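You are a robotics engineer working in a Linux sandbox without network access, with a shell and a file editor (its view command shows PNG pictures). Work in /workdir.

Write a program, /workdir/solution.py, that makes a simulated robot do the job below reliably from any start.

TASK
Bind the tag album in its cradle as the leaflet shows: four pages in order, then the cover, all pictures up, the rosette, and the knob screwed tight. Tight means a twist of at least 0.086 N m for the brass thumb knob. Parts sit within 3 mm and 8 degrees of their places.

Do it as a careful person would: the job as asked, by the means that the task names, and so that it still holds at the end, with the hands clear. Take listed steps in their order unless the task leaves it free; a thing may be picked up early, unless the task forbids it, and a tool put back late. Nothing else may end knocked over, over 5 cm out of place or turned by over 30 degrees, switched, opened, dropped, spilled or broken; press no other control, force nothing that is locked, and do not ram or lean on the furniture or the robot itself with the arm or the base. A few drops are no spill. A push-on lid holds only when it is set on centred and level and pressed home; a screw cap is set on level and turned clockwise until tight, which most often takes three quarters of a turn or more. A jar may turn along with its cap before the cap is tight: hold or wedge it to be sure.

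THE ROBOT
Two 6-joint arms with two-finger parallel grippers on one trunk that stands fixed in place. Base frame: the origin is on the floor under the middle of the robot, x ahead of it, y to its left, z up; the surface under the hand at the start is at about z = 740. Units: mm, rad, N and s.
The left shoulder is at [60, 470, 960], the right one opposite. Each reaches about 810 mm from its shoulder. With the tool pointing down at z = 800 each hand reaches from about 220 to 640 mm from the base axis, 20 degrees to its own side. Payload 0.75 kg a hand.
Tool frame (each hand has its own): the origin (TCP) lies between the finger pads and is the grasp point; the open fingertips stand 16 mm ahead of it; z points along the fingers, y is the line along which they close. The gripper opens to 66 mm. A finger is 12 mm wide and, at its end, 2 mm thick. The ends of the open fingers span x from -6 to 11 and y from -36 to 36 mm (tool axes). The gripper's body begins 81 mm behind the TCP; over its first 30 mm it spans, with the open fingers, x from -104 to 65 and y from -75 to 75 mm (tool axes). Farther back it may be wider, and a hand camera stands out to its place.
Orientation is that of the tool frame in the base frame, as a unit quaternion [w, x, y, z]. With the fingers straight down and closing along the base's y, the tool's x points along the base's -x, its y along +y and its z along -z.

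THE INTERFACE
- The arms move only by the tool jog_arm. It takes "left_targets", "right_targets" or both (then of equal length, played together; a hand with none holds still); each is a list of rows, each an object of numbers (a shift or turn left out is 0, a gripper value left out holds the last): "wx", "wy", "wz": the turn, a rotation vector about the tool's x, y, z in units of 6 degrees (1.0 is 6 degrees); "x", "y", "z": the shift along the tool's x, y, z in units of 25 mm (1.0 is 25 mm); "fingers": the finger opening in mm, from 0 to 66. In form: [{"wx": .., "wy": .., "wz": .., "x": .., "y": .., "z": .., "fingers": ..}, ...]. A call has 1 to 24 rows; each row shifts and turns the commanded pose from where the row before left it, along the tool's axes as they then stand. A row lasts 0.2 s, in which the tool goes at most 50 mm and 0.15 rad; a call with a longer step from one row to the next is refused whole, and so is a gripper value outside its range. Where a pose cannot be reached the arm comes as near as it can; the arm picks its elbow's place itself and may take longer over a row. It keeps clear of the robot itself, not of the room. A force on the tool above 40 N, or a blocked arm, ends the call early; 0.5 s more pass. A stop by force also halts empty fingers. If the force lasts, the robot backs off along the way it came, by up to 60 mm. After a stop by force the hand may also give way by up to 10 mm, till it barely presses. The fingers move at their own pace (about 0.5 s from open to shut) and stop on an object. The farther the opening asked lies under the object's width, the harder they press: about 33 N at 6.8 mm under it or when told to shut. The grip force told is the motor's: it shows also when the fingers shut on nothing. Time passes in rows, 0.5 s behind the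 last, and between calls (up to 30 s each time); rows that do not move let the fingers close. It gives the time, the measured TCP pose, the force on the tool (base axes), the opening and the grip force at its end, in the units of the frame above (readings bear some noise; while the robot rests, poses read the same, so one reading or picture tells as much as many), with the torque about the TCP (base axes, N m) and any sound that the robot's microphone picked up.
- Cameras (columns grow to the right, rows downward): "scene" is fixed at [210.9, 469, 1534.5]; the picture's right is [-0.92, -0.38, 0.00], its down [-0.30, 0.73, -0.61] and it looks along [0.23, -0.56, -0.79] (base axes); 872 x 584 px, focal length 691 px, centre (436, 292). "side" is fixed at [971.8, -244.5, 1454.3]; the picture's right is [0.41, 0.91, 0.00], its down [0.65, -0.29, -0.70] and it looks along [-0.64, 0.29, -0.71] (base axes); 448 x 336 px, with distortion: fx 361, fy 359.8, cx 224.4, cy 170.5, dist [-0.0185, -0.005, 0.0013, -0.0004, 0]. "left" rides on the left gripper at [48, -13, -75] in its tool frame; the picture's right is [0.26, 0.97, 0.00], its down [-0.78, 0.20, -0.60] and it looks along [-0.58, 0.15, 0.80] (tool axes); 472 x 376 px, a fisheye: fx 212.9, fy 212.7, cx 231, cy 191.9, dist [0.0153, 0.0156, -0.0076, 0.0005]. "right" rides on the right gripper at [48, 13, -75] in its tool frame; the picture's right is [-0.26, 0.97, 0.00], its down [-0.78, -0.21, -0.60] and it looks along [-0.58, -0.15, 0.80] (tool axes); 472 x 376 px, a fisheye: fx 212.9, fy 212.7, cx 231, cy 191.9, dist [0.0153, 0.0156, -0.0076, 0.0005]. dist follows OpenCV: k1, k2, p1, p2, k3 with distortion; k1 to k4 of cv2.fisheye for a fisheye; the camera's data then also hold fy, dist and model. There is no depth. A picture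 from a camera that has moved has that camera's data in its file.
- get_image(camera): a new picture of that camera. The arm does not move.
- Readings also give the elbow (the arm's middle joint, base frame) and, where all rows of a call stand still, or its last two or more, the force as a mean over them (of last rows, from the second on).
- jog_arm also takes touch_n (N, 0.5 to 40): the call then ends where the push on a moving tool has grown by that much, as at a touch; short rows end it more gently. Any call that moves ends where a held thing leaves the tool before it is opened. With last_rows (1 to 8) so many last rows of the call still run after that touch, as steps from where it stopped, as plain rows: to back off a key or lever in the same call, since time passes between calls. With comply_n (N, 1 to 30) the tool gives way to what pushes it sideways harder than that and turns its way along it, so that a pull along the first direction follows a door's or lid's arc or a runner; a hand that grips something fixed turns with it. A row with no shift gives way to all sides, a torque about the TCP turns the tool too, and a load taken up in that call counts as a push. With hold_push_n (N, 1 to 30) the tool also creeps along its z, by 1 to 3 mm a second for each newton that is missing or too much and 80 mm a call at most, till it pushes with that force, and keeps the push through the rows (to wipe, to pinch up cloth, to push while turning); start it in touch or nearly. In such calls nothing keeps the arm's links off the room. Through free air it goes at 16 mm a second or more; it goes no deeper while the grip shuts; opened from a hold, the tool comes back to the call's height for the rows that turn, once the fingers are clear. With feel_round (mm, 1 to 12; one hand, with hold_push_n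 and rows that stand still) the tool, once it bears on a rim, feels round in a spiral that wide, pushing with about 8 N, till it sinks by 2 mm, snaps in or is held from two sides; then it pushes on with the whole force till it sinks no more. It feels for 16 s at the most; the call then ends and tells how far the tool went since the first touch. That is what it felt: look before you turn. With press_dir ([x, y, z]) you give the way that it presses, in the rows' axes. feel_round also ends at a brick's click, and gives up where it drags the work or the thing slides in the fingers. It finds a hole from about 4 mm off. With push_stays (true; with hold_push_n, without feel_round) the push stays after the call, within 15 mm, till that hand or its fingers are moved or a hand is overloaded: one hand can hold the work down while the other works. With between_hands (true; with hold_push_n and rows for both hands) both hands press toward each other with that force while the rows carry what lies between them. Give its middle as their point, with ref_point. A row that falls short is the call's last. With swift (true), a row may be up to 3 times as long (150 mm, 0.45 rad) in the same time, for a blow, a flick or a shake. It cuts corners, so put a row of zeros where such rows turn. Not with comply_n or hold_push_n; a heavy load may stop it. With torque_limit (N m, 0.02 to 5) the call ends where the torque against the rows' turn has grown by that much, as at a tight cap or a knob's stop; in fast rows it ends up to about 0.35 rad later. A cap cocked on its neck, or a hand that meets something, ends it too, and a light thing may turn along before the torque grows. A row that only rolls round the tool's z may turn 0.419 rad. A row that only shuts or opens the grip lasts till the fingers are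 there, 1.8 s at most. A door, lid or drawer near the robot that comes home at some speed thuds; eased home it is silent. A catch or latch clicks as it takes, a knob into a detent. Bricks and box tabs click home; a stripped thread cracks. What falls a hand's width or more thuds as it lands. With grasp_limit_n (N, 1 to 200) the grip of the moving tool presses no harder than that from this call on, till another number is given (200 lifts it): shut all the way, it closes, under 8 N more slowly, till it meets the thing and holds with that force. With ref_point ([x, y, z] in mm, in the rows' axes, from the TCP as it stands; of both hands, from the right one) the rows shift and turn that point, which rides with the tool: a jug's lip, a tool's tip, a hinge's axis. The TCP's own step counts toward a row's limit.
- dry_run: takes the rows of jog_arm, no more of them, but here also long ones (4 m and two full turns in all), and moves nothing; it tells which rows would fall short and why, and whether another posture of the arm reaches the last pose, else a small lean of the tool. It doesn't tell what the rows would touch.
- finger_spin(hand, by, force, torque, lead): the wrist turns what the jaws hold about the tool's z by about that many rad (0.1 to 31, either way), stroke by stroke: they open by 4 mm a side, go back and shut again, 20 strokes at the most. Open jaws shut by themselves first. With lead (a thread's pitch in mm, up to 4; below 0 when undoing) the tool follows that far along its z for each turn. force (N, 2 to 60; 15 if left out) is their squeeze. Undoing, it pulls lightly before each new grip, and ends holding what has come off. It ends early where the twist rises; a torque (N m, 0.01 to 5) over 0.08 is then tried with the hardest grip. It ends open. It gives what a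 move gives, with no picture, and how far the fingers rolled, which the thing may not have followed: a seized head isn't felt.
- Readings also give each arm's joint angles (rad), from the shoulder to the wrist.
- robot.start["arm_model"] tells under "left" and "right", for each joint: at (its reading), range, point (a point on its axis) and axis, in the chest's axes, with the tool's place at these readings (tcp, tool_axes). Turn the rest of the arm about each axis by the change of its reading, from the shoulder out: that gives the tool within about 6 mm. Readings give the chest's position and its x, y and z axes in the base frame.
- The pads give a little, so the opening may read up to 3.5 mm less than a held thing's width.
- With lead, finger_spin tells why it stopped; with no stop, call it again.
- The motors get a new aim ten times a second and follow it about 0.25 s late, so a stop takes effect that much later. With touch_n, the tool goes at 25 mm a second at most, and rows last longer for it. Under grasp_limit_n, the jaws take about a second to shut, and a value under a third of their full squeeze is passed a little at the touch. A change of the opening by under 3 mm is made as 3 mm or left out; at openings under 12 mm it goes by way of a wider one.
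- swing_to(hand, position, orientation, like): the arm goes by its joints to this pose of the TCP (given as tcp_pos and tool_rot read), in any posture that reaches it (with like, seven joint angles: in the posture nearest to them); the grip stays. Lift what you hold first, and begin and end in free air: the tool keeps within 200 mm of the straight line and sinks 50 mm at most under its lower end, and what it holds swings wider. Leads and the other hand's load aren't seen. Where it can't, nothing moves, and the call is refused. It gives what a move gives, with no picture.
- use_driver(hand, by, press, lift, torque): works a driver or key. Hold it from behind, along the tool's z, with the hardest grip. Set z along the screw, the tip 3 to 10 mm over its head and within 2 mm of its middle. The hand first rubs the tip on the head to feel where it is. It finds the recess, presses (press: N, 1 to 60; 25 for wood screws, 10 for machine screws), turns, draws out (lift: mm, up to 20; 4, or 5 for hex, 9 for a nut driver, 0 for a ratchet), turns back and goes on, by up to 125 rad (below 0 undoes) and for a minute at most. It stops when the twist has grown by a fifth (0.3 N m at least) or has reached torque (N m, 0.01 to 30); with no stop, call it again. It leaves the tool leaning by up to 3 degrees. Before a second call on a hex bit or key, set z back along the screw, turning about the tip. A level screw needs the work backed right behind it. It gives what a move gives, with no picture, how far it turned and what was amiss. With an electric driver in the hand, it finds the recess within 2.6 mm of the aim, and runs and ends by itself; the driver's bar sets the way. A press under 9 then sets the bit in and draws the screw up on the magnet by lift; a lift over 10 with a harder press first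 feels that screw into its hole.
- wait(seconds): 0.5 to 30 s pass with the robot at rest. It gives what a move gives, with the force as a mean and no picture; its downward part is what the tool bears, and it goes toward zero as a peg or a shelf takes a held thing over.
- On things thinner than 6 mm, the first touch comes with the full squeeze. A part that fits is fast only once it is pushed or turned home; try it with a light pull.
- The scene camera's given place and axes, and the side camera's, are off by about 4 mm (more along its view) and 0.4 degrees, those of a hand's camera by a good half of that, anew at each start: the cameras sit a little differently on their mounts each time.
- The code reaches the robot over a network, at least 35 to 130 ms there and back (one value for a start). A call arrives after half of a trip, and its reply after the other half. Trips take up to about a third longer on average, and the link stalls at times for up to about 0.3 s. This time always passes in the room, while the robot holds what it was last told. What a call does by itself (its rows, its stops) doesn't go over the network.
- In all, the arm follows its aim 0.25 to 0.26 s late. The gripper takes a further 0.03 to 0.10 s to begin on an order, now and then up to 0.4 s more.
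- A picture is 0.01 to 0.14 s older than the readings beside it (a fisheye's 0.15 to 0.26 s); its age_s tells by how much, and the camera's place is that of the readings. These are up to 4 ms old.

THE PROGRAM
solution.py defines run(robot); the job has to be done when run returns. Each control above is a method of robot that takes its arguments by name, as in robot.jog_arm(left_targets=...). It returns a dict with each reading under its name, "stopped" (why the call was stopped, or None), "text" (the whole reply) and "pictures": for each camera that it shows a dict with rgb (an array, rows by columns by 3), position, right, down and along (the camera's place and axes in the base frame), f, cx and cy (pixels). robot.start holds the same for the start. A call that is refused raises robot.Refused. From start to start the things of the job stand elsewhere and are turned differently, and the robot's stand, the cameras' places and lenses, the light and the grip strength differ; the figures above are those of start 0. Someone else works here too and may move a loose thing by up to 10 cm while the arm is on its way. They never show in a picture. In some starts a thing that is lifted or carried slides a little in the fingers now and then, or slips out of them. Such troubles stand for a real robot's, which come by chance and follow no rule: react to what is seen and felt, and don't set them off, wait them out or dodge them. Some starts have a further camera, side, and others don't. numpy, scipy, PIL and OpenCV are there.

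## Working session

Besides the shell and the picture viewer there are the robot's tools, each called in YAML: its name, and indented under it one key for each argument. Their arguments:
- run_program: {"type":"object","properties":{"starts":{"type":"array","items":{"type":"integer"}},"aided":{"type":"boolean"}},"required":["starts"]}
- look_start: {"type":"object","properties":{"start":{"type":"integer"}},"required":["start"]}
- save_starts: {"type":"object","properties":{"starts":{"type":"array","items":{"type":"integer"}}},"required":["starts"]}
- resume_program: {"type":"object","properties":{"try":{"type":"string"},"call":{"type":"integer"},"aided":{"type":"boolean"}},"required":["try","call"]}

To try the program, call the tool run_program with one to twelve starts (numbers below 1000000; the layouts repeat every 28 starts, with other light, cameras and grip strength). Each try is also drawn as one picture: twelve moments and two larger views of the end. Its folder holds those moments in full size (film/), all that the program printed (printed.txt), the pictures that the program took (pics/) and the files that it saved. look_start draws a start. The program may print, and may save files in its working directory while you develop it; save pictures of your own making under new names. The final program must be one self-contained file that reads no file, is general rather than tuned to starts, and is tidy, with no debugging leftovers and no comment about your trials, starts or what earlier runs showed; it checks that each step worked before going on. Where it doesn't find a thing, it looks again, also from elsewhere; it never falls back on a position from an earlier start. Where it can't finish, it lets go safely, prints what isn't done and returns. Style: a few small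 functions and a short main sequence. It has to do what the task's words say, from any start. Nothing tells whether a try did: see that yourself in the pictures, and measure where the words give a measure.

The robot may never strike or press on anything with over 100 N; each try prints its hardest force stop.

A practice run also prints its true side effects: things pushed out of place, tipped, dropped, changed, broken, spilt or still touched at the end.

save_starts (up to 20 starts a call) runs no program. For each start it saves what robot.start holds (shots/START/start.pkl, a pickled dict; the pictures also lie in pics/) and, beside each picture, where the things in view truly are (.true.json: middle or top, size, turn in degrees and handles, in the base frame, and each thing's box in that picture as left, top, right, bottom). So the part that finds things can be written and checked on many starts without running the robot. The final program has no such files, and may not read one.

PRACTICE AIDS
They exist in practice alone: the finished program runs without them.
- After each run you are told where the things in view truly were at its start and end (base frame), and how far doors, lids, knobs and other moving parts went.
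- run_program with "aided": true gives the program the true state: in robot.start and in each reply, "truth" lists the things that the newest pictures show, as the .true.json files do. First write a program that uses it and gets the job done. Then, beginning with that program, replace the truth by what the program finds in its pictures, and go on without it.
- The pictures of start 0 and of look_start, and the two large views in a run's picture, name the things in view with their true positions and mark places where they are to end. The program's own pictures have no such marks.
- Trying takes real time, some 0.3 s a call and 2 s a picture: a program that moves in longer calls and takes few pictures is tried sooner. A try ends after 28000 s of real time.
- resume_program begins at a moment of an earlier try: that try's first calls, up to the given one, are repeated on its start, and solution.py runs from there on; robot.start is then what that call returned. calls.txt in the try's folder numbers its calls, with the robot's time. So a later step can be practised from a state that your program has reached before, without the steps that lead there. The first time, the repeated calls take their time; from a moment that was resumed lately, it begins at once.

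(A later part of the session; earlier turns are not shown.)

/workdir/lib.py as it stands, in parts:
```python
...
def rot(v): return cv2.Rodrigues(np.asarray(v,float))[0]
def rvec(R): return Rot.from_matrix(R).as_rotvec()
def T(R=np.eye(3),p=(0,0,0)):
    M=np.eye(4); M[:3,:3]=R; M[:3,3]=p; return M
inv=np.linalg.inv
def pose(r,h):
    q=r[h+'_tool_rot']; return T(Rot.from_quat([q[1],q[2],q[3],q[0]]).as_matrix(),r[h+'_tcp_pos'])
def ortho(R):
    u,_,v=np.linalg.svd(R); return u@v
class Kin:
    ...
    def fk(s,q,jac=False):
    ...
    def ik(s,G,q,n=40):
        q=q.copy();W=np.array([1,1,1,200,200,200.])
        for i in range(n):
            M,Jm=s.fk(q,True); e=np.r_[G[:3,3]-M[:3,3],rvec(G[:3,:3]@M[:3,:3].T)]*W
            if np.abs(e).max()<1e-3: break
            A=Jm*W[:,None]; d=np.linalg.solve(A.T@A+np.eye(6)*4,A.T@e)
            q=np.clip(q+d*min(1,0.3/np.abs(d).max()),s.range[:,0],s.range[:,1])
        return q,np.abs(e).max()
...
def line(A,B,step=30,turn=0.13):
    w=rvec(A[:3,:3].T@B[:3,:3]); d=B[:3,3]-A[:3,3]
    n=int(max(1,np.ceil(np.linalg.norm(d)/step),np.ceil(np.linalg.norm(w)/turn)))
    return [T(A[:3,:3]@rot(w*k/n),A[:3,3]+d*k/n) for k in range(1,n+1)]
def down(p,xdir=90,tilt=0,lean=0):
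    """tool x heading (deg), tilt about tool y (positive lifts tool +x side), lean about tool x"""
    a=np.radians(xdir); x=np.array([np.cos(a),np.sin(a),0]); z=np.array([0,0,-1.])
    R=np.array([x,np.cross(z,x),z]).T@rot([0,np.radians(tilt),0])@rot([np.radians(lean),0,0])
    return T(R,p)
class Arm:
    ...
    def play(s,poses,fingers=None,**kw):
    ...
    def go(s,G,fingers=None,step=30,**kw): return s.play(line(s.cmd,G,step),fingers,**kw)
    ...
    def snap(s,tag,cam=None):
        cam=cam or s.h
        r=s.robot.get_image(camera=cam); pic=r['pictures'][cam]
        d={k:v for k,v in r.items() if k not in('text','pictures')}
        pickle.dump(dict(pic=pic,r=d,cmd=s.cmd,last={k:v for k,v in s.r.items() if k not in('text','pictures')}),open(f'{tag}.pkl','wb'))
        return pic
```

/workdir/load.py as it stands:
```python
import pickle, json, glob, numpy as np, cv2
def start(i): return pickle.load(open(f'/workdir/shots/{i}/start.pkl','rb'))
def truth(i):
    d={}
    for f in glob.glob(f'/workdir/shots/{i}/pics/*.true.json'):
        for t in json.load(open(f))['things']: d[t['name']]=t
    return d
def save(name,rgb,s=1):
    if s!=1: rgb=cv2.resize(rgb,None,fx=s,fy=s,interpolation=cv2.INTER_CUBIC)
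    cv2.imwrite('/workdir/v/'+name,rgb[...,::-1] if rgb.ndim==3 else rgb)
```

run_program:
  starts: [0,3]
  aided: true

```text
start 0: the program ran to its end; ended at 39 s after 44 calls; force stops 0; side effects: none; picture: runs/003_start0/film.png
truly, at the start (base frame, mm): pink tag page middle [389.0, -205.0, 759.0], turned -90.0 degrees; green tag page middle [564.0, 175.0, 759.0], turned -90.0 degrees; blue tag page middle [524.0, -205.0, 759.0], turned -90.0 degrees; yellow tag page middle [364.0, 175.0, 759.0], turned -90.0 degrees; album front cover middle [464.0, 175.0, 759.0], turned -90.0 degrees; rosette washer middle [394.0, -75.0, 759.0], turned -90.0 degrees; brass thumb knob middle [431.0, 32.0, 753.0], turned -152.0 degrees; album back cover middle [494.0, -15.0, 774.0], turned -90.0 degrees; album project board middle [464.0, -15.0, 762.0], turned -90.0 degrees
truly, at the end (base frame, mm): pink tag page middle [389.0, -205.0, 759.0], turned -90.0 degrees; green tag page middle [503.0, 228.0, 754.0], turned -63.0 degrees; blue tag page middle [538.0, -208.0, 759.0], turned -42.0 degrees; yellow tag page middle [319.0, 171.0, 751.0], turned -81.0 degrees; album front cover middle [413.0, 168.0, 749.0], turned -83.0 degrees; rosette washer middle [394.0, -75.0, 759.0], turned -90.0 degrees; brass thumb knob middle [431.0, 32.0, 753.0], turned -152.0 degrees; album project board middle [464.0, -15.0, 762.0], turned -90.0 degrees; album back cover middle [494.0, -15.0, 774.0], turned -90.0 degrees; album leaflet middle [776.0, 20.0, 873.0], turned -86.0 degrees
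(array([0.66, 0.85, 1.05, 0.5 , 0.97, 1.99]), np.float64(8.912874271284908e-06))
[-3.2 -1.4  3.5] [-13.9, -10.3, 1.7]
(array([0.7 , 0.99, 0.91, 0.49, 0.94, 2.04]), np.float64(4.6595080561928626e-05))
[-0.2 -3.4  3.2] [-13.6, -12.4, 2.6]
(array([0.71, 0.83, 1.19, 0.33, 0.92, 2.11]), np.float64(4.824833581551502e-05))
[ -1.7  -3.1 -17.9] [10.4, 8.3, -5.8]
(array([ 0.85,  0.93,  0.9 , -0.  ,  1.31,  3.05]), np.float64(30.049222905688804))
[ 7.3 -3.   1.2] [-13.3, -15.3, 0.6]
(array([0.8 , 1.22, 0.04, 0.2 , 1.98, 3.05]), np.float64(181.80847708885562))
[16.8 -2.8  0.7] [-14.2, -13.6, 0.2]
(array([ 0.88,  0.8 ,  1.23, -0.  ,  1.11,  3.05]), np.float64(193.58951137548078))
[ 45.6 -11.1 -25.6] [8.7, 11.4, -5.9]
(array([0.76, 0.64, 1.61, 0.4 , 0.69, 2.04]), np.float64(1.1672579895529756e-05))
[63.9 -0.1 -8.3] [-12.0, -6.8, 3.1]
(array([0.36, 0.68, 1.59, 0.71, 0.8 , 1.45]), np.float64(0.00016286509617202682))
[ 69.2 118.3  13.8] [-22.7, -11.3, 3.0]
(array([0.46, 0.46, 2.03, 0.92, 0.6 , 1.27]), np.float64(0.00011257049033019939))
[114.9  51.1 -21.5] [14.6, 9.3, 4.5]
(array([ 0.5 ,  0.66,  1.41,  0.6 ,  0.9 , -1.41]), np.float64(5.344189298739366e-05))
[-2.7 -1.4  2.8] [-14.2, 7.1, 2.0]
(array([ 0.67,  0.9 ,  1.02,  0.5 ,  0.94, -1.14]), np.float64(1.750066632458371e-06))
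[-2.3  0.1  1.8] [-15.2, 12.1, 0.5]
(array([ 0.66,  0.95,  1.07,  0.77,  0.82, -1.37]), np.float64(0.00021600124756560035))
[-1.9 -3.   5. ] [-4.3, 3.5, 3.2]
(array([ 0.37,  0.91,  1.13,  0.59,  0.98, -1.51]), np.float64(7.171187348831154e-06))
[ -6.5  -1.9 -14.9] [-7.4, 2.9, -2.4]
(array([ 0.45,  0.64,  1.67,  0.74,  0.73, -1.66]), np.float64(7.07836028368547e-06))
[ -2.2   1.7 -12.1] [12.3, -4.9, -6.7]
(array([ 0.57,  0.45,  2.06,  0.96,  0.54, -1.82]), np.float64(1.0518799373124046e-06))
[-0.9  0.7 -7.3] [8.8, -4.8, -6.0]
(array([ 0.83,  0.89,  1.07,  0.14,  1.05, -0.8 ]), np.float64(2.8348367895337204e-06))
[ 0.  -1.1  1.4] [-11.8, 12.8, 2.0]
79.11123847961426 38.5

start 3: the program ran to its end; ended at 40 s after 44 calls; force stops 0; side effects: none; picture: runs/003_start3/film.png
truly, at the start (base frame, mm): pink tag page middle [389.0, -205.0, 759.0], turned -90.0 degrees; green tag page middle [564.0, 175.0, 759.0], turned -90.0 degrees; blue tag page middle [524.0, -205.0, 759.0], turned -90.0 degrees; yellow tag page middle [364.0, 175.0, 759.0], turned -90.0 degrees; album front cover middle [464.0, 175.0, 759.0], turned -90.0 degrees; rosette washer middle [394.0, -75.0, 759.0], turned -90.0 degrees; brass thumb knob middle [422.0, 58.0, 753.0], turned -127.0 degrees; album back cover middle [494.0, -15.0, 774.0], turned -90.0 degrees; album project board middle [464.0, -15.0, 762.0], turned -90.0 degrees; album leaflet middle [780.0, -108.0, 873.0], turned -99.0 degrees
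truly, at the end (base frame, mm): pink tag page middle [379.0, -183.0, 759.0], turned -86.0 degrees; green tag page middle [524.0, 229.0, 759.0], turned -83.0 degrees; blue tag page middle [524.0, -204.0, 759.0], turned -61.0 degrees; yellow tag page middle [273.0, 175.0, 749.0], turned -78.0 degrees; album front cover middle [309.0, 180.0, 757.0], turned -15.0 degrees; rosette washer middle [374.0, -53.0, 759.0], turned -86.0 degrees; brass thumb knob middle [392.0, 82.0, 753.0], turned -122.0 degrees; album project board middle [439.0, 13.0, 762.0], turned -86.0 degrees; album back cover middle [469.0, 14.0, 774.0], turned -86.0 degrees; album leaflet middle [780.0, -108.0, 873.0], turned -99.0 degrees
(array([0.66, 0.85, 1.05, 0.5 , 0.97, 1.99]), np.float64(1.1291285886727565e-05))
[-0.6 -3.4  0.3] [-14.8, -11.8, 2.2]
(array([0.7 , 0.99, 0.91, 0.49, 0.94, 2.04]), np.float64(4.300738106621793e-05))
[-0.4 -2.9 -0.6] [-16.9, -14.0, 2.8]
(array([0.71, 0.83, 1.19, 0.33, 0.92, 2.11]), np.float64(4.8801532443576434e-05))
[ -1.5  -3.2 -19.3] [15.7, 11.9, -4.1]
(array([ 0.85,  0.93,  0.9 , -0.  ,  1.31,  3.05]), np.float64(30.03123964602742))
[ 6.7 -4.1 -0.1] [-15.4, -17.0, 0.9]
(array([0.79, 1.22, 0.17, 0.2 , 1.91, 3.05]), np.float64(179.80928474684526))
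[16.5 -4.3  0.2] [-15.4, -16.8, 0.2]
(array([ 0.88,  0.8 ,  1.23, -0.  ,  1.11,  3.05]), np.float64(193.56454779528264))
[ 45.7 -13.4 -27.9] [10.2, 11.6, -5.7]
(array([0.76, 0.64, 1.61, 0.4 , 0.69, 2.04]), np.float64(1.3183516208480147e-05))
[ 64.   -1.8 -10.5] [-13.4, -8.0, 3.6]
(array([0.36, 0.68, 1.59, 0.71, 0.8 , 1.45]), np.float64(0.00013168359942028474))
[ 68.9 117.7  13.2] [-25.1, -12.0, 2.9]
(array([0.46, 0.46, 2.03, 0.92, 0.6 , 1.27]), np.float64(3.17858508651625e-05))
[113.   51.9 -25.6] [14.2, 10.8, 3.5]
(array([ 0.5 ,  0.66,  1.41,  0.6 ,  0.9 , -1.41]), np.float64(3.952633210541447e-05))
[-2.9 -1.9  3.5] [-14.2, 7.2, 1.3]
(array([ 0.67,  0.9 ,  1.01,  0.5 ,  0.94, -1.14]), np.float64(1.8109857958520359e-06))
[0.8 0.  5.9] [-16.2, 13.3, 2.3]
(array([ 0.66,  0.95,  1.07,  0.77,  0.82, -1.37]), np.float64(0.00024813669364220914))
[ 1.  -4.2 11.3] [2.9, -2.9, 4.1]
(array([ 0.37,  0.91,  1.13,  0.59,  0.98, -1.51]), np.float64(7.469695333384152e-06))
[-13.5 -18.2 -12.4] [-6.7, -6.8, -2.8]
(array([ 0.45,  0.64,  1.67,  0.74,  0.73, -1.66]), np.float64(7.0501990107665516e-06))
[ 6.1  0.8 -4.6] [15.4, -3.2, -2.4]
(array([ 0.57,  0.45,  2.06,  0.96,  0.54, -1.82]), np.float64(2.2333650631697967e-06))
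[ 4.1 -1.1 -2.4] [12.3, -4.4, -4.1]
(array([ 0.83,  0.89,  1.07,  0.14,  1.05, -0.8 ]), np.float64(2.381177144932535e-06))
[0.6 0.  4.3] [-13.2, 14.3, 1.7]
82.28854441642761 39.9
```

```bash
cd /workdir; ls runs; cat runs/*_start0/printed.txt | tail -34
```

```text
002_start0
003_start0
003_start3
right hand would fall short: row 1 (row 1: the arm is stretched; short by 36.0 mm and 0.0 rad; no clear posture reaches the last pose from here; it does with the tool turned by [0.367, -0.367, 0.0] rad about the base axes)
(array([0.66, 0.85, 1.05, 0.5 , 0.97, 1.99]), np.float64(8.912874271284908e-06))
[-3.2 -1.4  3.5] [-13.9, -10.3, 1.7]
(array([0.7 , 0.99, 0.91, 0.49, 0.94, 2.04]), np.float64(4.6595080561928626e-05))
[-0.2 -3.4  3.2] [-13.6, -12.4, 2.6]
(array([0.71, 0.83, 1.19, 0.33, 0.92, 2.11]), np.float64(4.824833581551502e-05))
[ -1.7  -3.1 -17.9] [10.4, 8.3, -5.8]
(array([ 0.85,  0.93,  0.9 , -0.  ,  1.31,  3.05]), np.float64(30.049222905688804))
[ 7.3 -3.   1.2] [-13.3, -15.3, 0.6]
(array([0.8 , 1.22, 0.04, 0.2 , 1.98, 3.05]), np.float64(181.80847708885562))
[16.8 -2.8  0.7] [-14.2, -13.6, 0.2]
(array([ 0.88,  0.8 ,  1.23, -0.  ,  1.11,  3.05]), np.float64(193.58951137548078))
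[ 45.6 -11.1 -25.6] [8.7, 11.4, -5.9]
(array([0.76, 0.64, 1.61, 0.4 , 0.69, 2.04]), np.float64(1.1672579895529756e-05))
[63.9 -0.1 -8.3] [-12.0, -6.8, 3.1]
(array([0.36, 0.68, 1.59, 0.71, 0.8 , 1.45]), np.float64(0.00016286509617202682))
[ 69.2 118.3  13.8] [-22.7, -11.3, 3.0]
(array([0.46, 0.46, 2.03, 0.92, 0.6 , 1.27]), np.float64(0.00011257049033019939))
[114.9  51.1 -21.5] [14.6, 9.3, 4.5]
(array([ 0.5 ,  0.66,  1.41,  0.6 ,  0.9 , -1.41]), np.float64(5.344189298739366e-05))
[-2.7 -1.4  2.8] [-14.2, 7.1, 2.0]
(array([ 0.67,  0.9 ,  1.02,  0.5 ,  0.94, -1.14]), np.float64(1.750066632458371e-06))
[-2.3  0.1  1.8] [-15.2, 12.1, 0.5]
(array([ 0.66,  0.95,  1.07,  0.77,  0.82, -1.37]), np.float64(0.00021600124756560035))
[-1.9 -3.   5. ] [-4.3, 3.5, 3.2]
(array([ 0.37,  0.91,  1.13,  0.59,  0.98, -1.51]), np.float64(7.171187348831154e-06))
[ -6.5  -1.9 -14.9] [-7.4, 2.9, -2.4]
(array([ 0.45,  0.64,  1.67,  0.74,  0.73, -1.66]), np.float64(7.07836028368547e-06))
[ -2.2   1.7 -12.1] [12.3, -4.9, -6.7]
(array([ 0.57,  0.45,  2.06,  0.96,  0.54, -1.82]), np.float64(1.0518799373124046e-06))
[-0.9  0.7 -7.3] [8.8, -4.8, -6.0]
(array([ 0.83,  0.89,  1.07,  0.14,  1.05, -0.8 ]), np.float64(2.8348367895337204e-06))
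[ 0.  -1.1  1.4] [-11.8, 12.8, 2.0]
79.11123847961426 38.5
```

```bash
cd /workdir; cat >> load.py <<'E'
def shot(run,tag): return pickle.load(open(f'/workdir/runs/{run}/{tag}.pkl','rb'))
def sheet(name,ims,cols,s=1):
    ims=[cv2.resize(a,None,fx=s,fy=s,interpolation=cv2.INTER_CUBIC if s>1 else cv2.INTER_AREA) if s!=1 else a for a in ims]
    h=max(a.shape[0] for a in ims);w=max(a.shape[1] for a in ims)
    ims=[np.pad(a,((0,h-a.shape[0]),(0,w-a.shape[1]),(0,0))) for a in ims]
    while len(ims)%cols: ims.append(ims[0]*0)
    save(name,np.vstack([np.hstack(ims[i:i+cols]) for i in range(0,len(ims),cols)]))
E
python3 -c "
from load import *
sheet('a.png',[shot('003_start0',t)['pic']['rgb'] for t in 'r0 r1 r2 r3 r5 r6 l0 l1 l2 l3 l4 l6 w54 w25 w18 w0'.split()],4)
"
```

```text
(no output)
```

View /workdir/v/a.png

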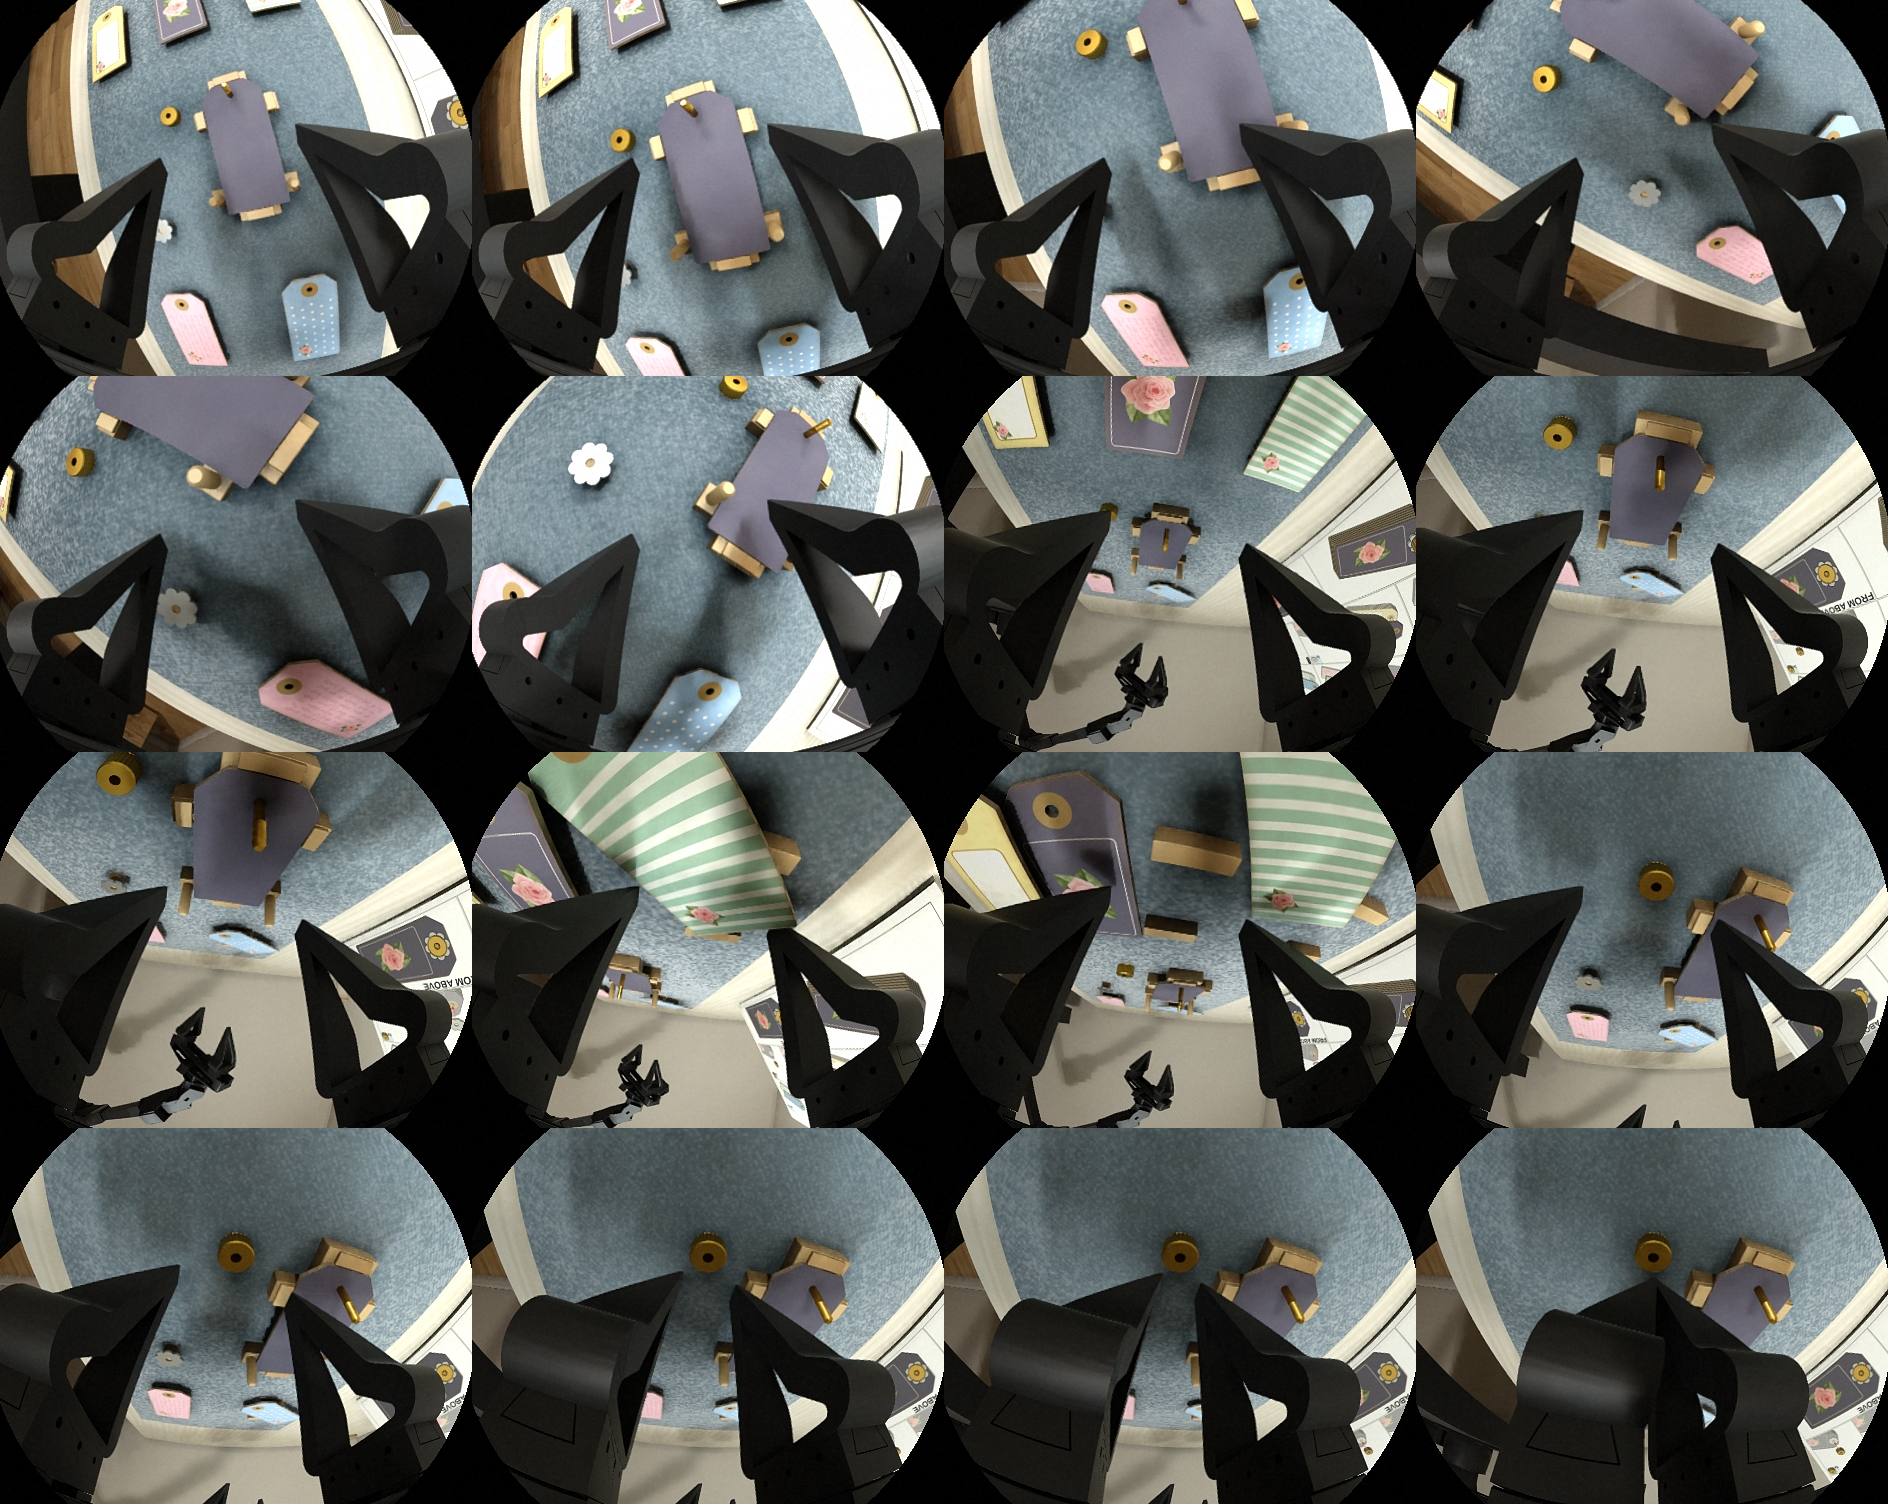

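```bash
cd /workdir; python3 -c "
from load import *
g=lambda t,r='003_start0':shot(r,t)['pic']['rgb']
sheet('a.png',[g('r1')[60:290,150:330],g('l1')[20:250,120:320],g('l2')[0:230,90:340]],3,3)
sheet('b.png',[g('s0')[150:584,150:700],cv2.resize(g('s1')[60:280,120:400],None,fx=2,fy=2,interpolation=cv2.INTER_CUBIC)],2,1.6)
"
```

```text
(no output)
```

View /workdir/v/a.png

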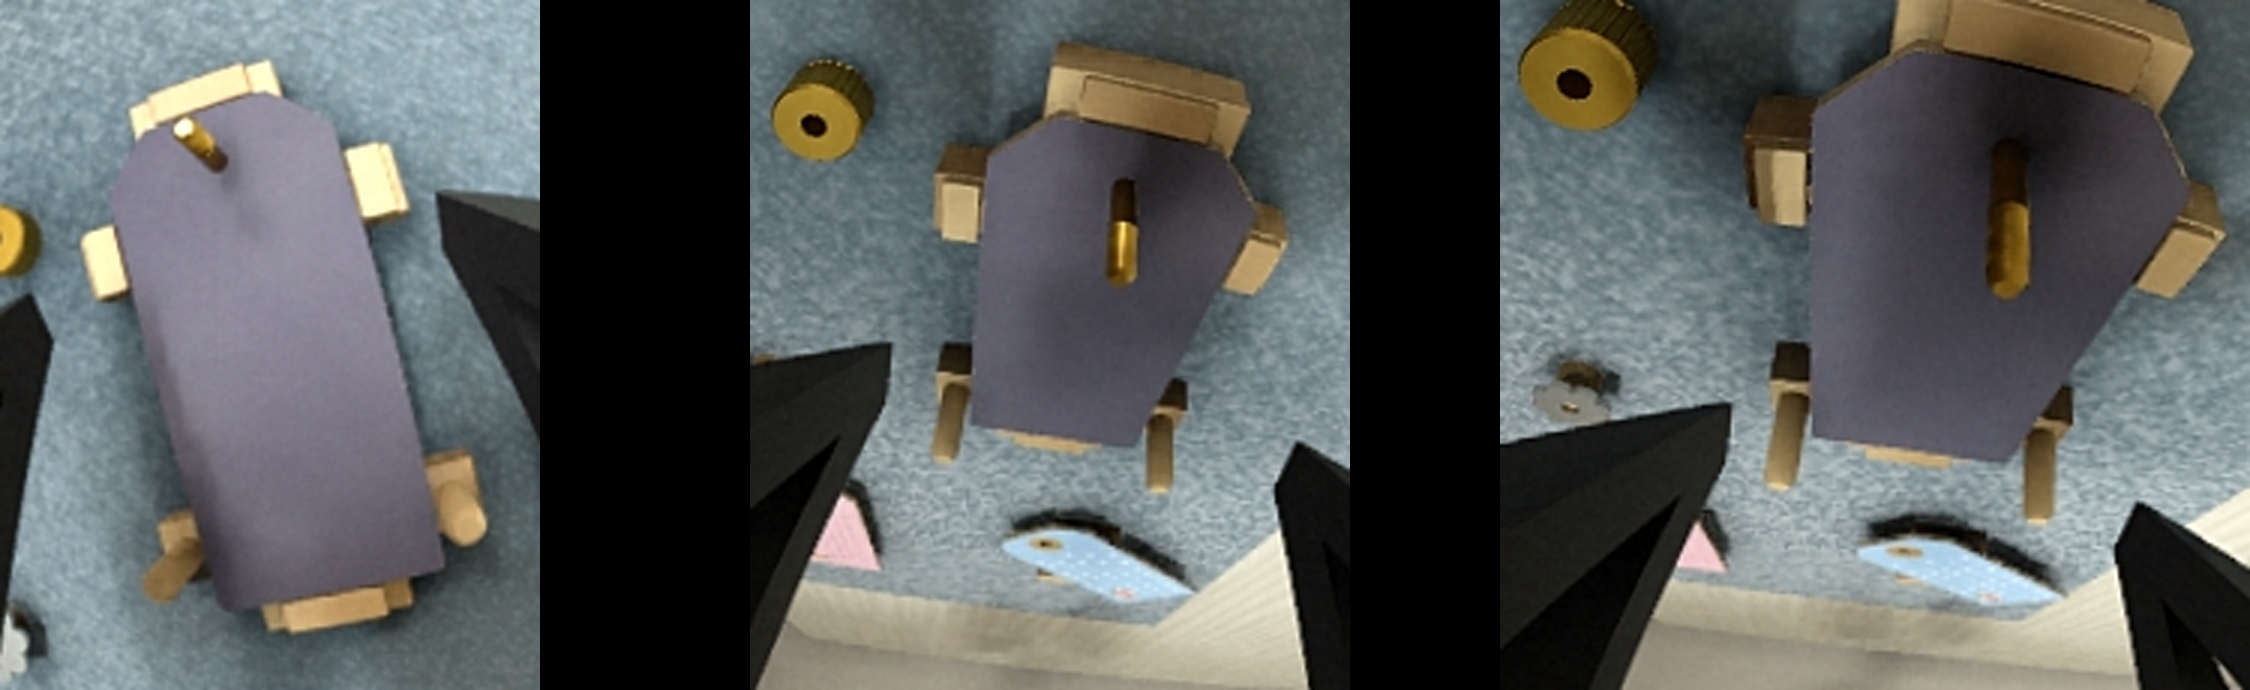

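View /workdir/v/b.png

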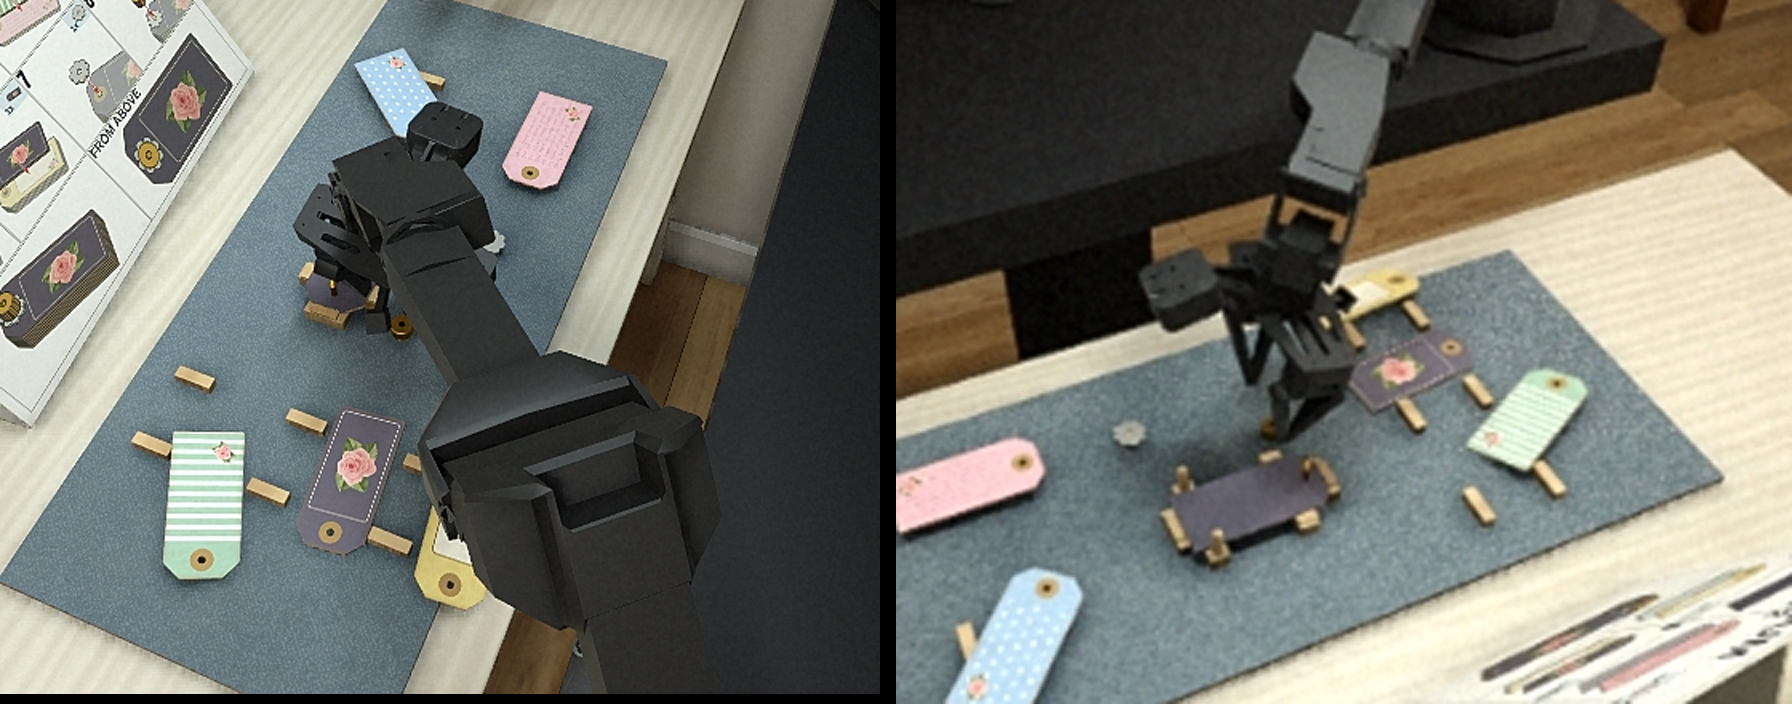

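```bash
cd /workdir; cat >> lib.py <<'E'
def campose(p): return T(ortho(np.array([p['right'],p['down'],p['along']]).T),p['position'])
def project(p,X):
    x=X[...,0];y=X[...,1];z=X[...,2]; d=p.get('dist')
    if p.get('model')=='fisheye':
        r=np.hypot(x,y)+1e-9; t=np.arctan2(r,z); t2=t*t
        k=t*(1+t2*(d[0]+t2*(d[1]+t2*(d[2]+t2*d[3]))))/r; a,b=x*k,y*k
    else:
        a,b=x/z,y/z
        if d is not None:
            r2=a*a+b*b;k=1+r2*(d[0]+r2*(d[1]+r2*d[4])); a,b=a*k+2*d[2]*a*b+d[3]*(r2+2*a*a),b*k+d[2]*(r2+2*b*b)+2*d[3]*a*b
    return np.stack([p['f']*a+p['cx'],p.get('fy',p['f'])*b+p['cy']],-1)
def ap(M,X): return np.asarray(X,float)@M[:3,:3].T+M[:3,3]
def exp6(v): return T(rot(v[3:]),v[:3])
def rectify(p,M,xr,yr,z=0,res=0.25):
    X,Y=np.meshgrid(np.arange(*xr,res),np.arange(yr[1],yr[0],-res))
    uv=project(p,ap(M,np.stack([X,Y,X*0+z],-1))).astype(np.float32)
    return cv2.remap(p['rgb'],uv[...,0],uv[...,1],cv2.INTER_CUBIC)
E
cat > m1.py <<'E'
from lib import *
from load import *
from scipy.optimize import least_squares
cl={'r1':((150,60,0),[(226,610),(110,197),(138,137),(262,92),(328,122),(444,568)],dict(tip=(184,127),pinL=(155,588),pinR=(467,528))),
'l1':((120,20,750),[(972,424),(988,152),(1067,115),(1225,153),(1256,212),(1136,446)],dict(tip=(1122,279),pinL=(945,459),pinR=(1160,490))),
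'l2':((90,0,1500),[(1813,436),(1812,110),(1917,50),(2143,102),(2188,190),(2008,462)],dict(tip=(2007,291),pinL=(1781,486),pinR=(2039,519)))}
W=T(rot([0,0,np.pi/2]),[494,-15,763])
P={k:shot('003_start0',k)['pic'] for k in cl}
def uv(k,pts):
    x0,y0,o=cl[k][0]; return (np.array(pts)-[o,0]+.5)/3-.5+[x0,y0]
def poses(v): return {k:inv(campose(P[k]))@W@exp6(v[6*i:6*i+6]) for i,k in enumerate(cl)}
def f(v):
    a,b=v[18:20]; C=np.array([(-57.5,27,0),(57.5-a,27,0),(57.5,27-b,0),(57.5,b-27,0),(57.5-a,-27,0),(-57.5,-27,0)])
    X=np.vstack([C,v[20:29].reshape(3,3)])
    return np.concatenate([(project(P[k],ap(M,X))-uv(k,cl[k][1]+list(cl[k][2].values()))).ravel() for k,M in poses(v).items()])
s=least_squares(f,np.r_[np.zeros(18),11,11,45,0,26,-42,31,21,-42,-31,21]);print(s.x[18:],np.abs(s.fun).max())
ims=[]
for k,M in poses(s.x).items():
    Ct=W@inv(M);Cr=campose(P[k]);print(k,Ct[:3,3]-Cr[:3,3],np.degrees(rvec(Ct[:3,:3]@Cr[:3,:3].T)), 'tcp err',ap(Ct@inv(Cr),pose(shot('003_start0',k)['r'],'right' if k[0]=='r' else 'left')[:3,3])-pose(shot('003_start0',k)['r'],'right' if k[0]=='r' else 'left')[:3,3])
    im=rectify(P[k],M,(-75,75),(-45,45),0,1/6).copy()
    for x in range(-70,71,10): cv2.line(im,((x+75)*6,0),((x+75)*6,8),(255,0,0)); cv2.putText(im,str(x),((x+75)*6-8,20),0,.35,(255,0,0))
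    for y in range(-40,41,10): cv2.line(im,(0,(45-y)*6),(8,(45-y)*6),(255,0,0)); cv2.putText(im,str(y),(10,(45-y)*6+3),0,.35,(255,0,0))
    ims.append(im)
pickle.dump(poses(s.x),open('v/poses.pkl','wb'))
sheet('a.png',ims[:2],2)
E
python3 m1.py
```

```text
[ 11.72  12.23  44.6   -0.36  27.31 -40.49  31.5   22.88 -41.85 -31.88  21.68] 1.39997288008135Traceback (most recent call last):
  File "/workdir/m1.py", line 19, in <module>
    Ct=W@inv(M);Cr=campose(P[k]);print(k,Ct[:3,3]-Cr[:3,3],np.degrees(rvec(Ct[:3,:3]@Cr[:3,:3].T)), 'tcp err',ap(Ct@inv(Cr),pose(shot('003_start0',k)['r'],'right' if k[0]=='r' else 'left')[:3,3])-pose(shot('003_start0',k)['r'],'right' if k[0]=='r' else 'left')[:3,3])
                                                                                                                            ~~~~^^^^^^^^^^^^^^^^^^^^^^^^^^^^^^^^^^^^^^^^^^^^^^^^^^^^^^^^^^^^
  File "/workdir/lib.py", line 11, in pose
    q=r[h+'_tool_rot']; return T(Rot.from_quat([q[1],q[2],q[3],q[0]]).as_matrix(),r[h+'_tcp_pos'])
      ~^^^^^^^^^^^^^^^
KeyError: 'right_tool_rot'
```

View /workdir/v/a.png

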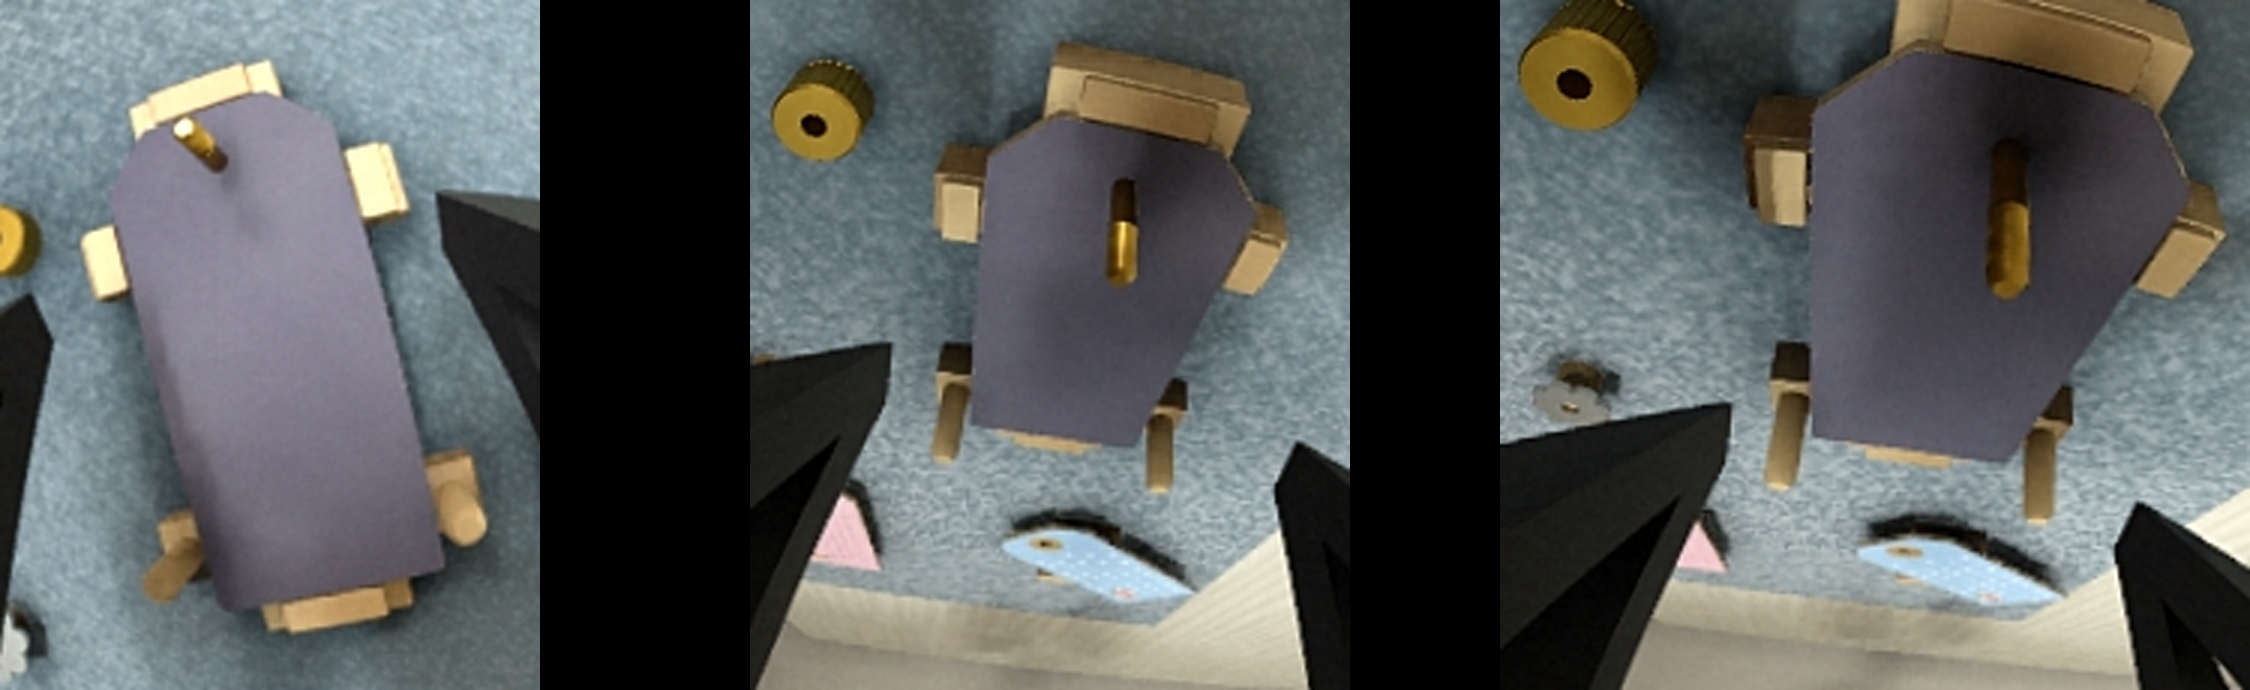

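```bash
cd /workdir; sed -i "s/\['r'\]/['last']/g" m1.py; python3 m1.py; python3 -c "
from load import *
print(shot('003_start0','r1')['r'])"
```

```text
[ 11.72  12.23  44.6   -0.36  27.31 -40.49  31.5   22.88 -41.85 -31.88  21.68] 1.39997288008135
r1 [ 10.1  -10.93   6.43] [ 2.15  2.97 -3.2 ] tcp err [ 5.41 -6.76  7.15]
l1 [0.75 3.15 0.47] [-0.18 -2.72 -2.53] tcp err [-0.78  2.51  1.27]
l2 [ 0.32 -0.95  3.08] [ 0.69 -4.66 -2.62] tcp err [-1.32 -1.12  2.95]
{'stopped': None, 'taken': '', 'truth': [{'name': 'pink tag page', 'centre': [389.0, -205.0, 759.0], 'size': [115.0, 54.0, 2.0], 'yaw': -90.0, 'tilt': 0, 'foot_top_z': [758.0, 760.0]}, {'name': 'green tag page', 'centre': [564.0, 175.0, 759.0], 'size': [115.0, 54.0, 2.0], 'yaw': -90.0, 'tilt': 0, 'foot_top_z': [758.0, 760.0]}, {'name': 'blue tag page', 'centre': [524.0, -205.0, 759.0], 'size': [115.0, 54.0, 2.0], 'yaw': -90.0, 'tilt': 0, 'foot_top_z': [758.0, 760.0]}, {'name': 'yellow tag page', 'centre': [364.0, 175.0, 759.0], 'size': [115.0, 54.0, 2.0], 'yaw': -90.0, 'tilt': 0, 'foot_top_z': [758.0, 760.0]}, {'name': 'album front cover', 'centre': [464.0, 175.0, 759.0], 'size': [115.0, 54.0, 3.0], 'yaw': -90.0, 'tilt': 0, 'foot_top_z': [758.0, 761.0]}, {'name': 'rosette washer', 'centre': [394.0, -75.0, 759.0], 'size': [25.0, 25.0, 2.0], 'yaw': -90.0, 'tilt': 0, 'foot_top_z': [758.0, 760.0]}, {'name': 'brass thumb knob', 'centre': [431.0, 32.0, 753.0], 'size': [19.0, 18.0, 11.0], 'yaw': -152.0, 'tilt': 0, 'foot_top_z': [748.0, 759.0]}, {'name': 'album back cover', 'centre': [494.0, -15.0, 774.0], 'size': [115.0, 54.0, 29.0], 'yaw': -90.0, 'tilt': 0, 'foot_top_z': [760.0, 789.0]}, {'name': 'album project board', 'centre': [464.0, -15.0, 762.0], 'size': [700.0, 300.0, 44.0], 'yaw': -90.0, 'tilt': 0, 'foot_top_z': [740.0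, 784.0]}, {'name': 'album leaflet', 'centre': [776.0, 20.0, 873.0], 'size': [420.0, 193.0, 265.0], 'yaw': -86.0, 'tilt': 0, 'foot_top_z': [740.0, 1005.0]}]}
```

View /workdir/v/a.png

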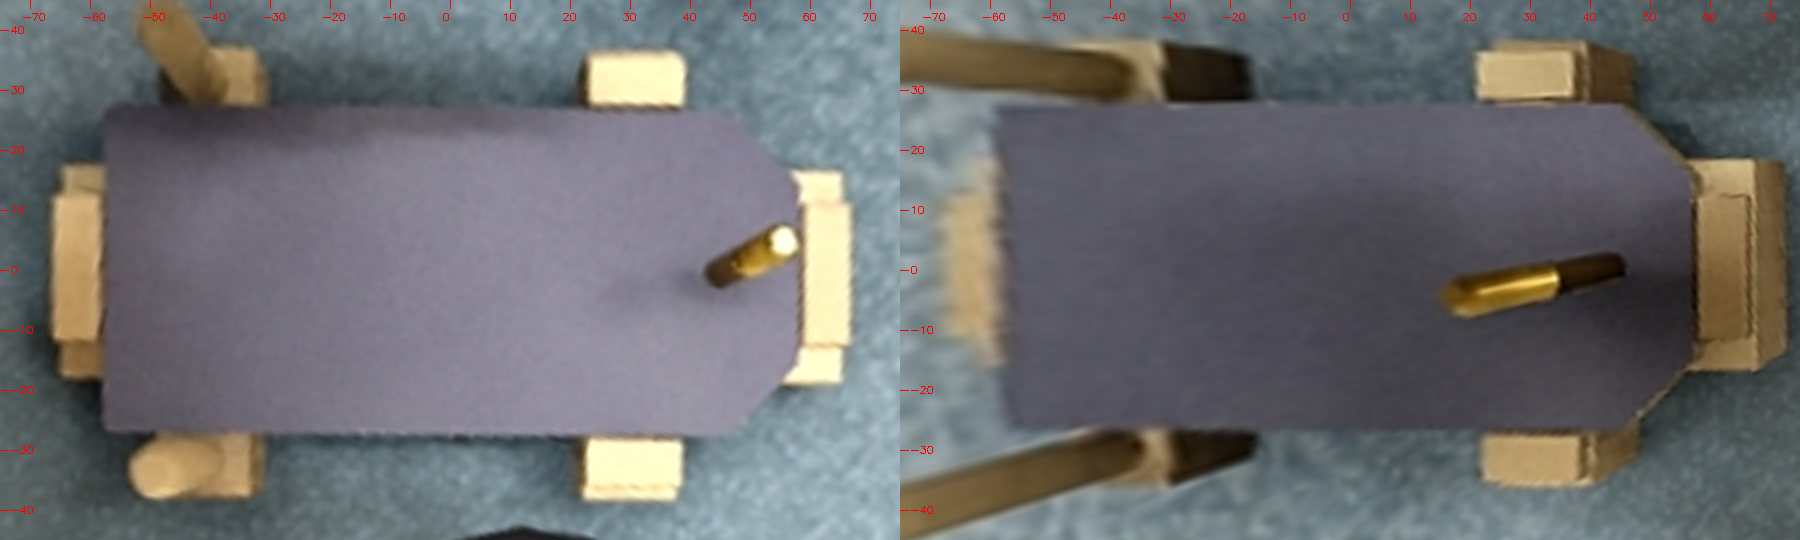

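```bash
cd /workdir; cat >> lib.py <<'E'
def fineq(k,r,h):
    q=np.array(r[h+'_joint angles'])[J]; G=pose(r,h); M,Jm=k.fk(q,True)
    W=1/np.array([.08]*3+[.0007]*3); e=np.r_[G[:3,3]-M[:3,3],rvec(G[:3,:3]@M[:3,:3].T)]*W; A=Jm*W[:,None]
    return q+np.linalg.solve(A.T@A+np.eye(6)/.0006**2,A.T@e)
def torques(k,q,r,h):
    Jm=k.fk(q,True)[1]; return Jm[:3].T@np.array(r[h+'_force'])/1000+Jm[3:].T@np.array(r[h+'_moment'])
E
cat > solution.py <<'E'
import sys; sys.path.insert(0,'/workdir')
from lib import *
def run(robot):
    tr={t['name']:np.array(t['centre']) for t in robot.start['truth']}
    c=tr['album back cover']
    L=Arm(robot,'left');R=Arm(robot,'right')
    log=[]
    L.go(down([300,330,1000],180))
    for A,G in ((R,down(c+(0,-10,70),90,25)),(L,down(c+(0,20,75),90,-12))):
        if A is L: R.go(down([350,-300,950],90))
        A.go(G); q0,e=A.k.ik(G,A.q()); print(q0,e); n=0
        def step(dq,tag=None,rows=1):
            q=q0+dq; A.play([A.k.fk(q)]*rows); f=fineq(A.k,A.r,A.h)
            log.append((A.h,q,f,torques(A.k,f,A.r,A.h),A.r['time_s']))
            if tag: A.snap(tag)
        s=np.array([1,-1,1,1,1,1.])
        ramp=list(np.arange(0,.04,.004))+list(np.arange(.04,-.03,-.004))+list(np.arange(-.028,0.001,.004))
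        for i,a in enumerate(ramp): step(s*a, f'{A.h[0]}{i:02d}' if i%3==0 else None)
        for j in range(6):
            for sg in (1,-1):
                d=np.zeros(6); d[j]=sg*(.03 if j<3 else .08); step(d); step(d*0,f'{A.h[0]}j{j}{"pm"[sg<0]}')
        for w in (45,22,0,66):
            A.play([A.cmd]*3,w); A.snap(f'{A.h[0]}w{w}')
    pickle.dump(log,open('log.pkl','wb'))
E
```

```text
(no output)
```

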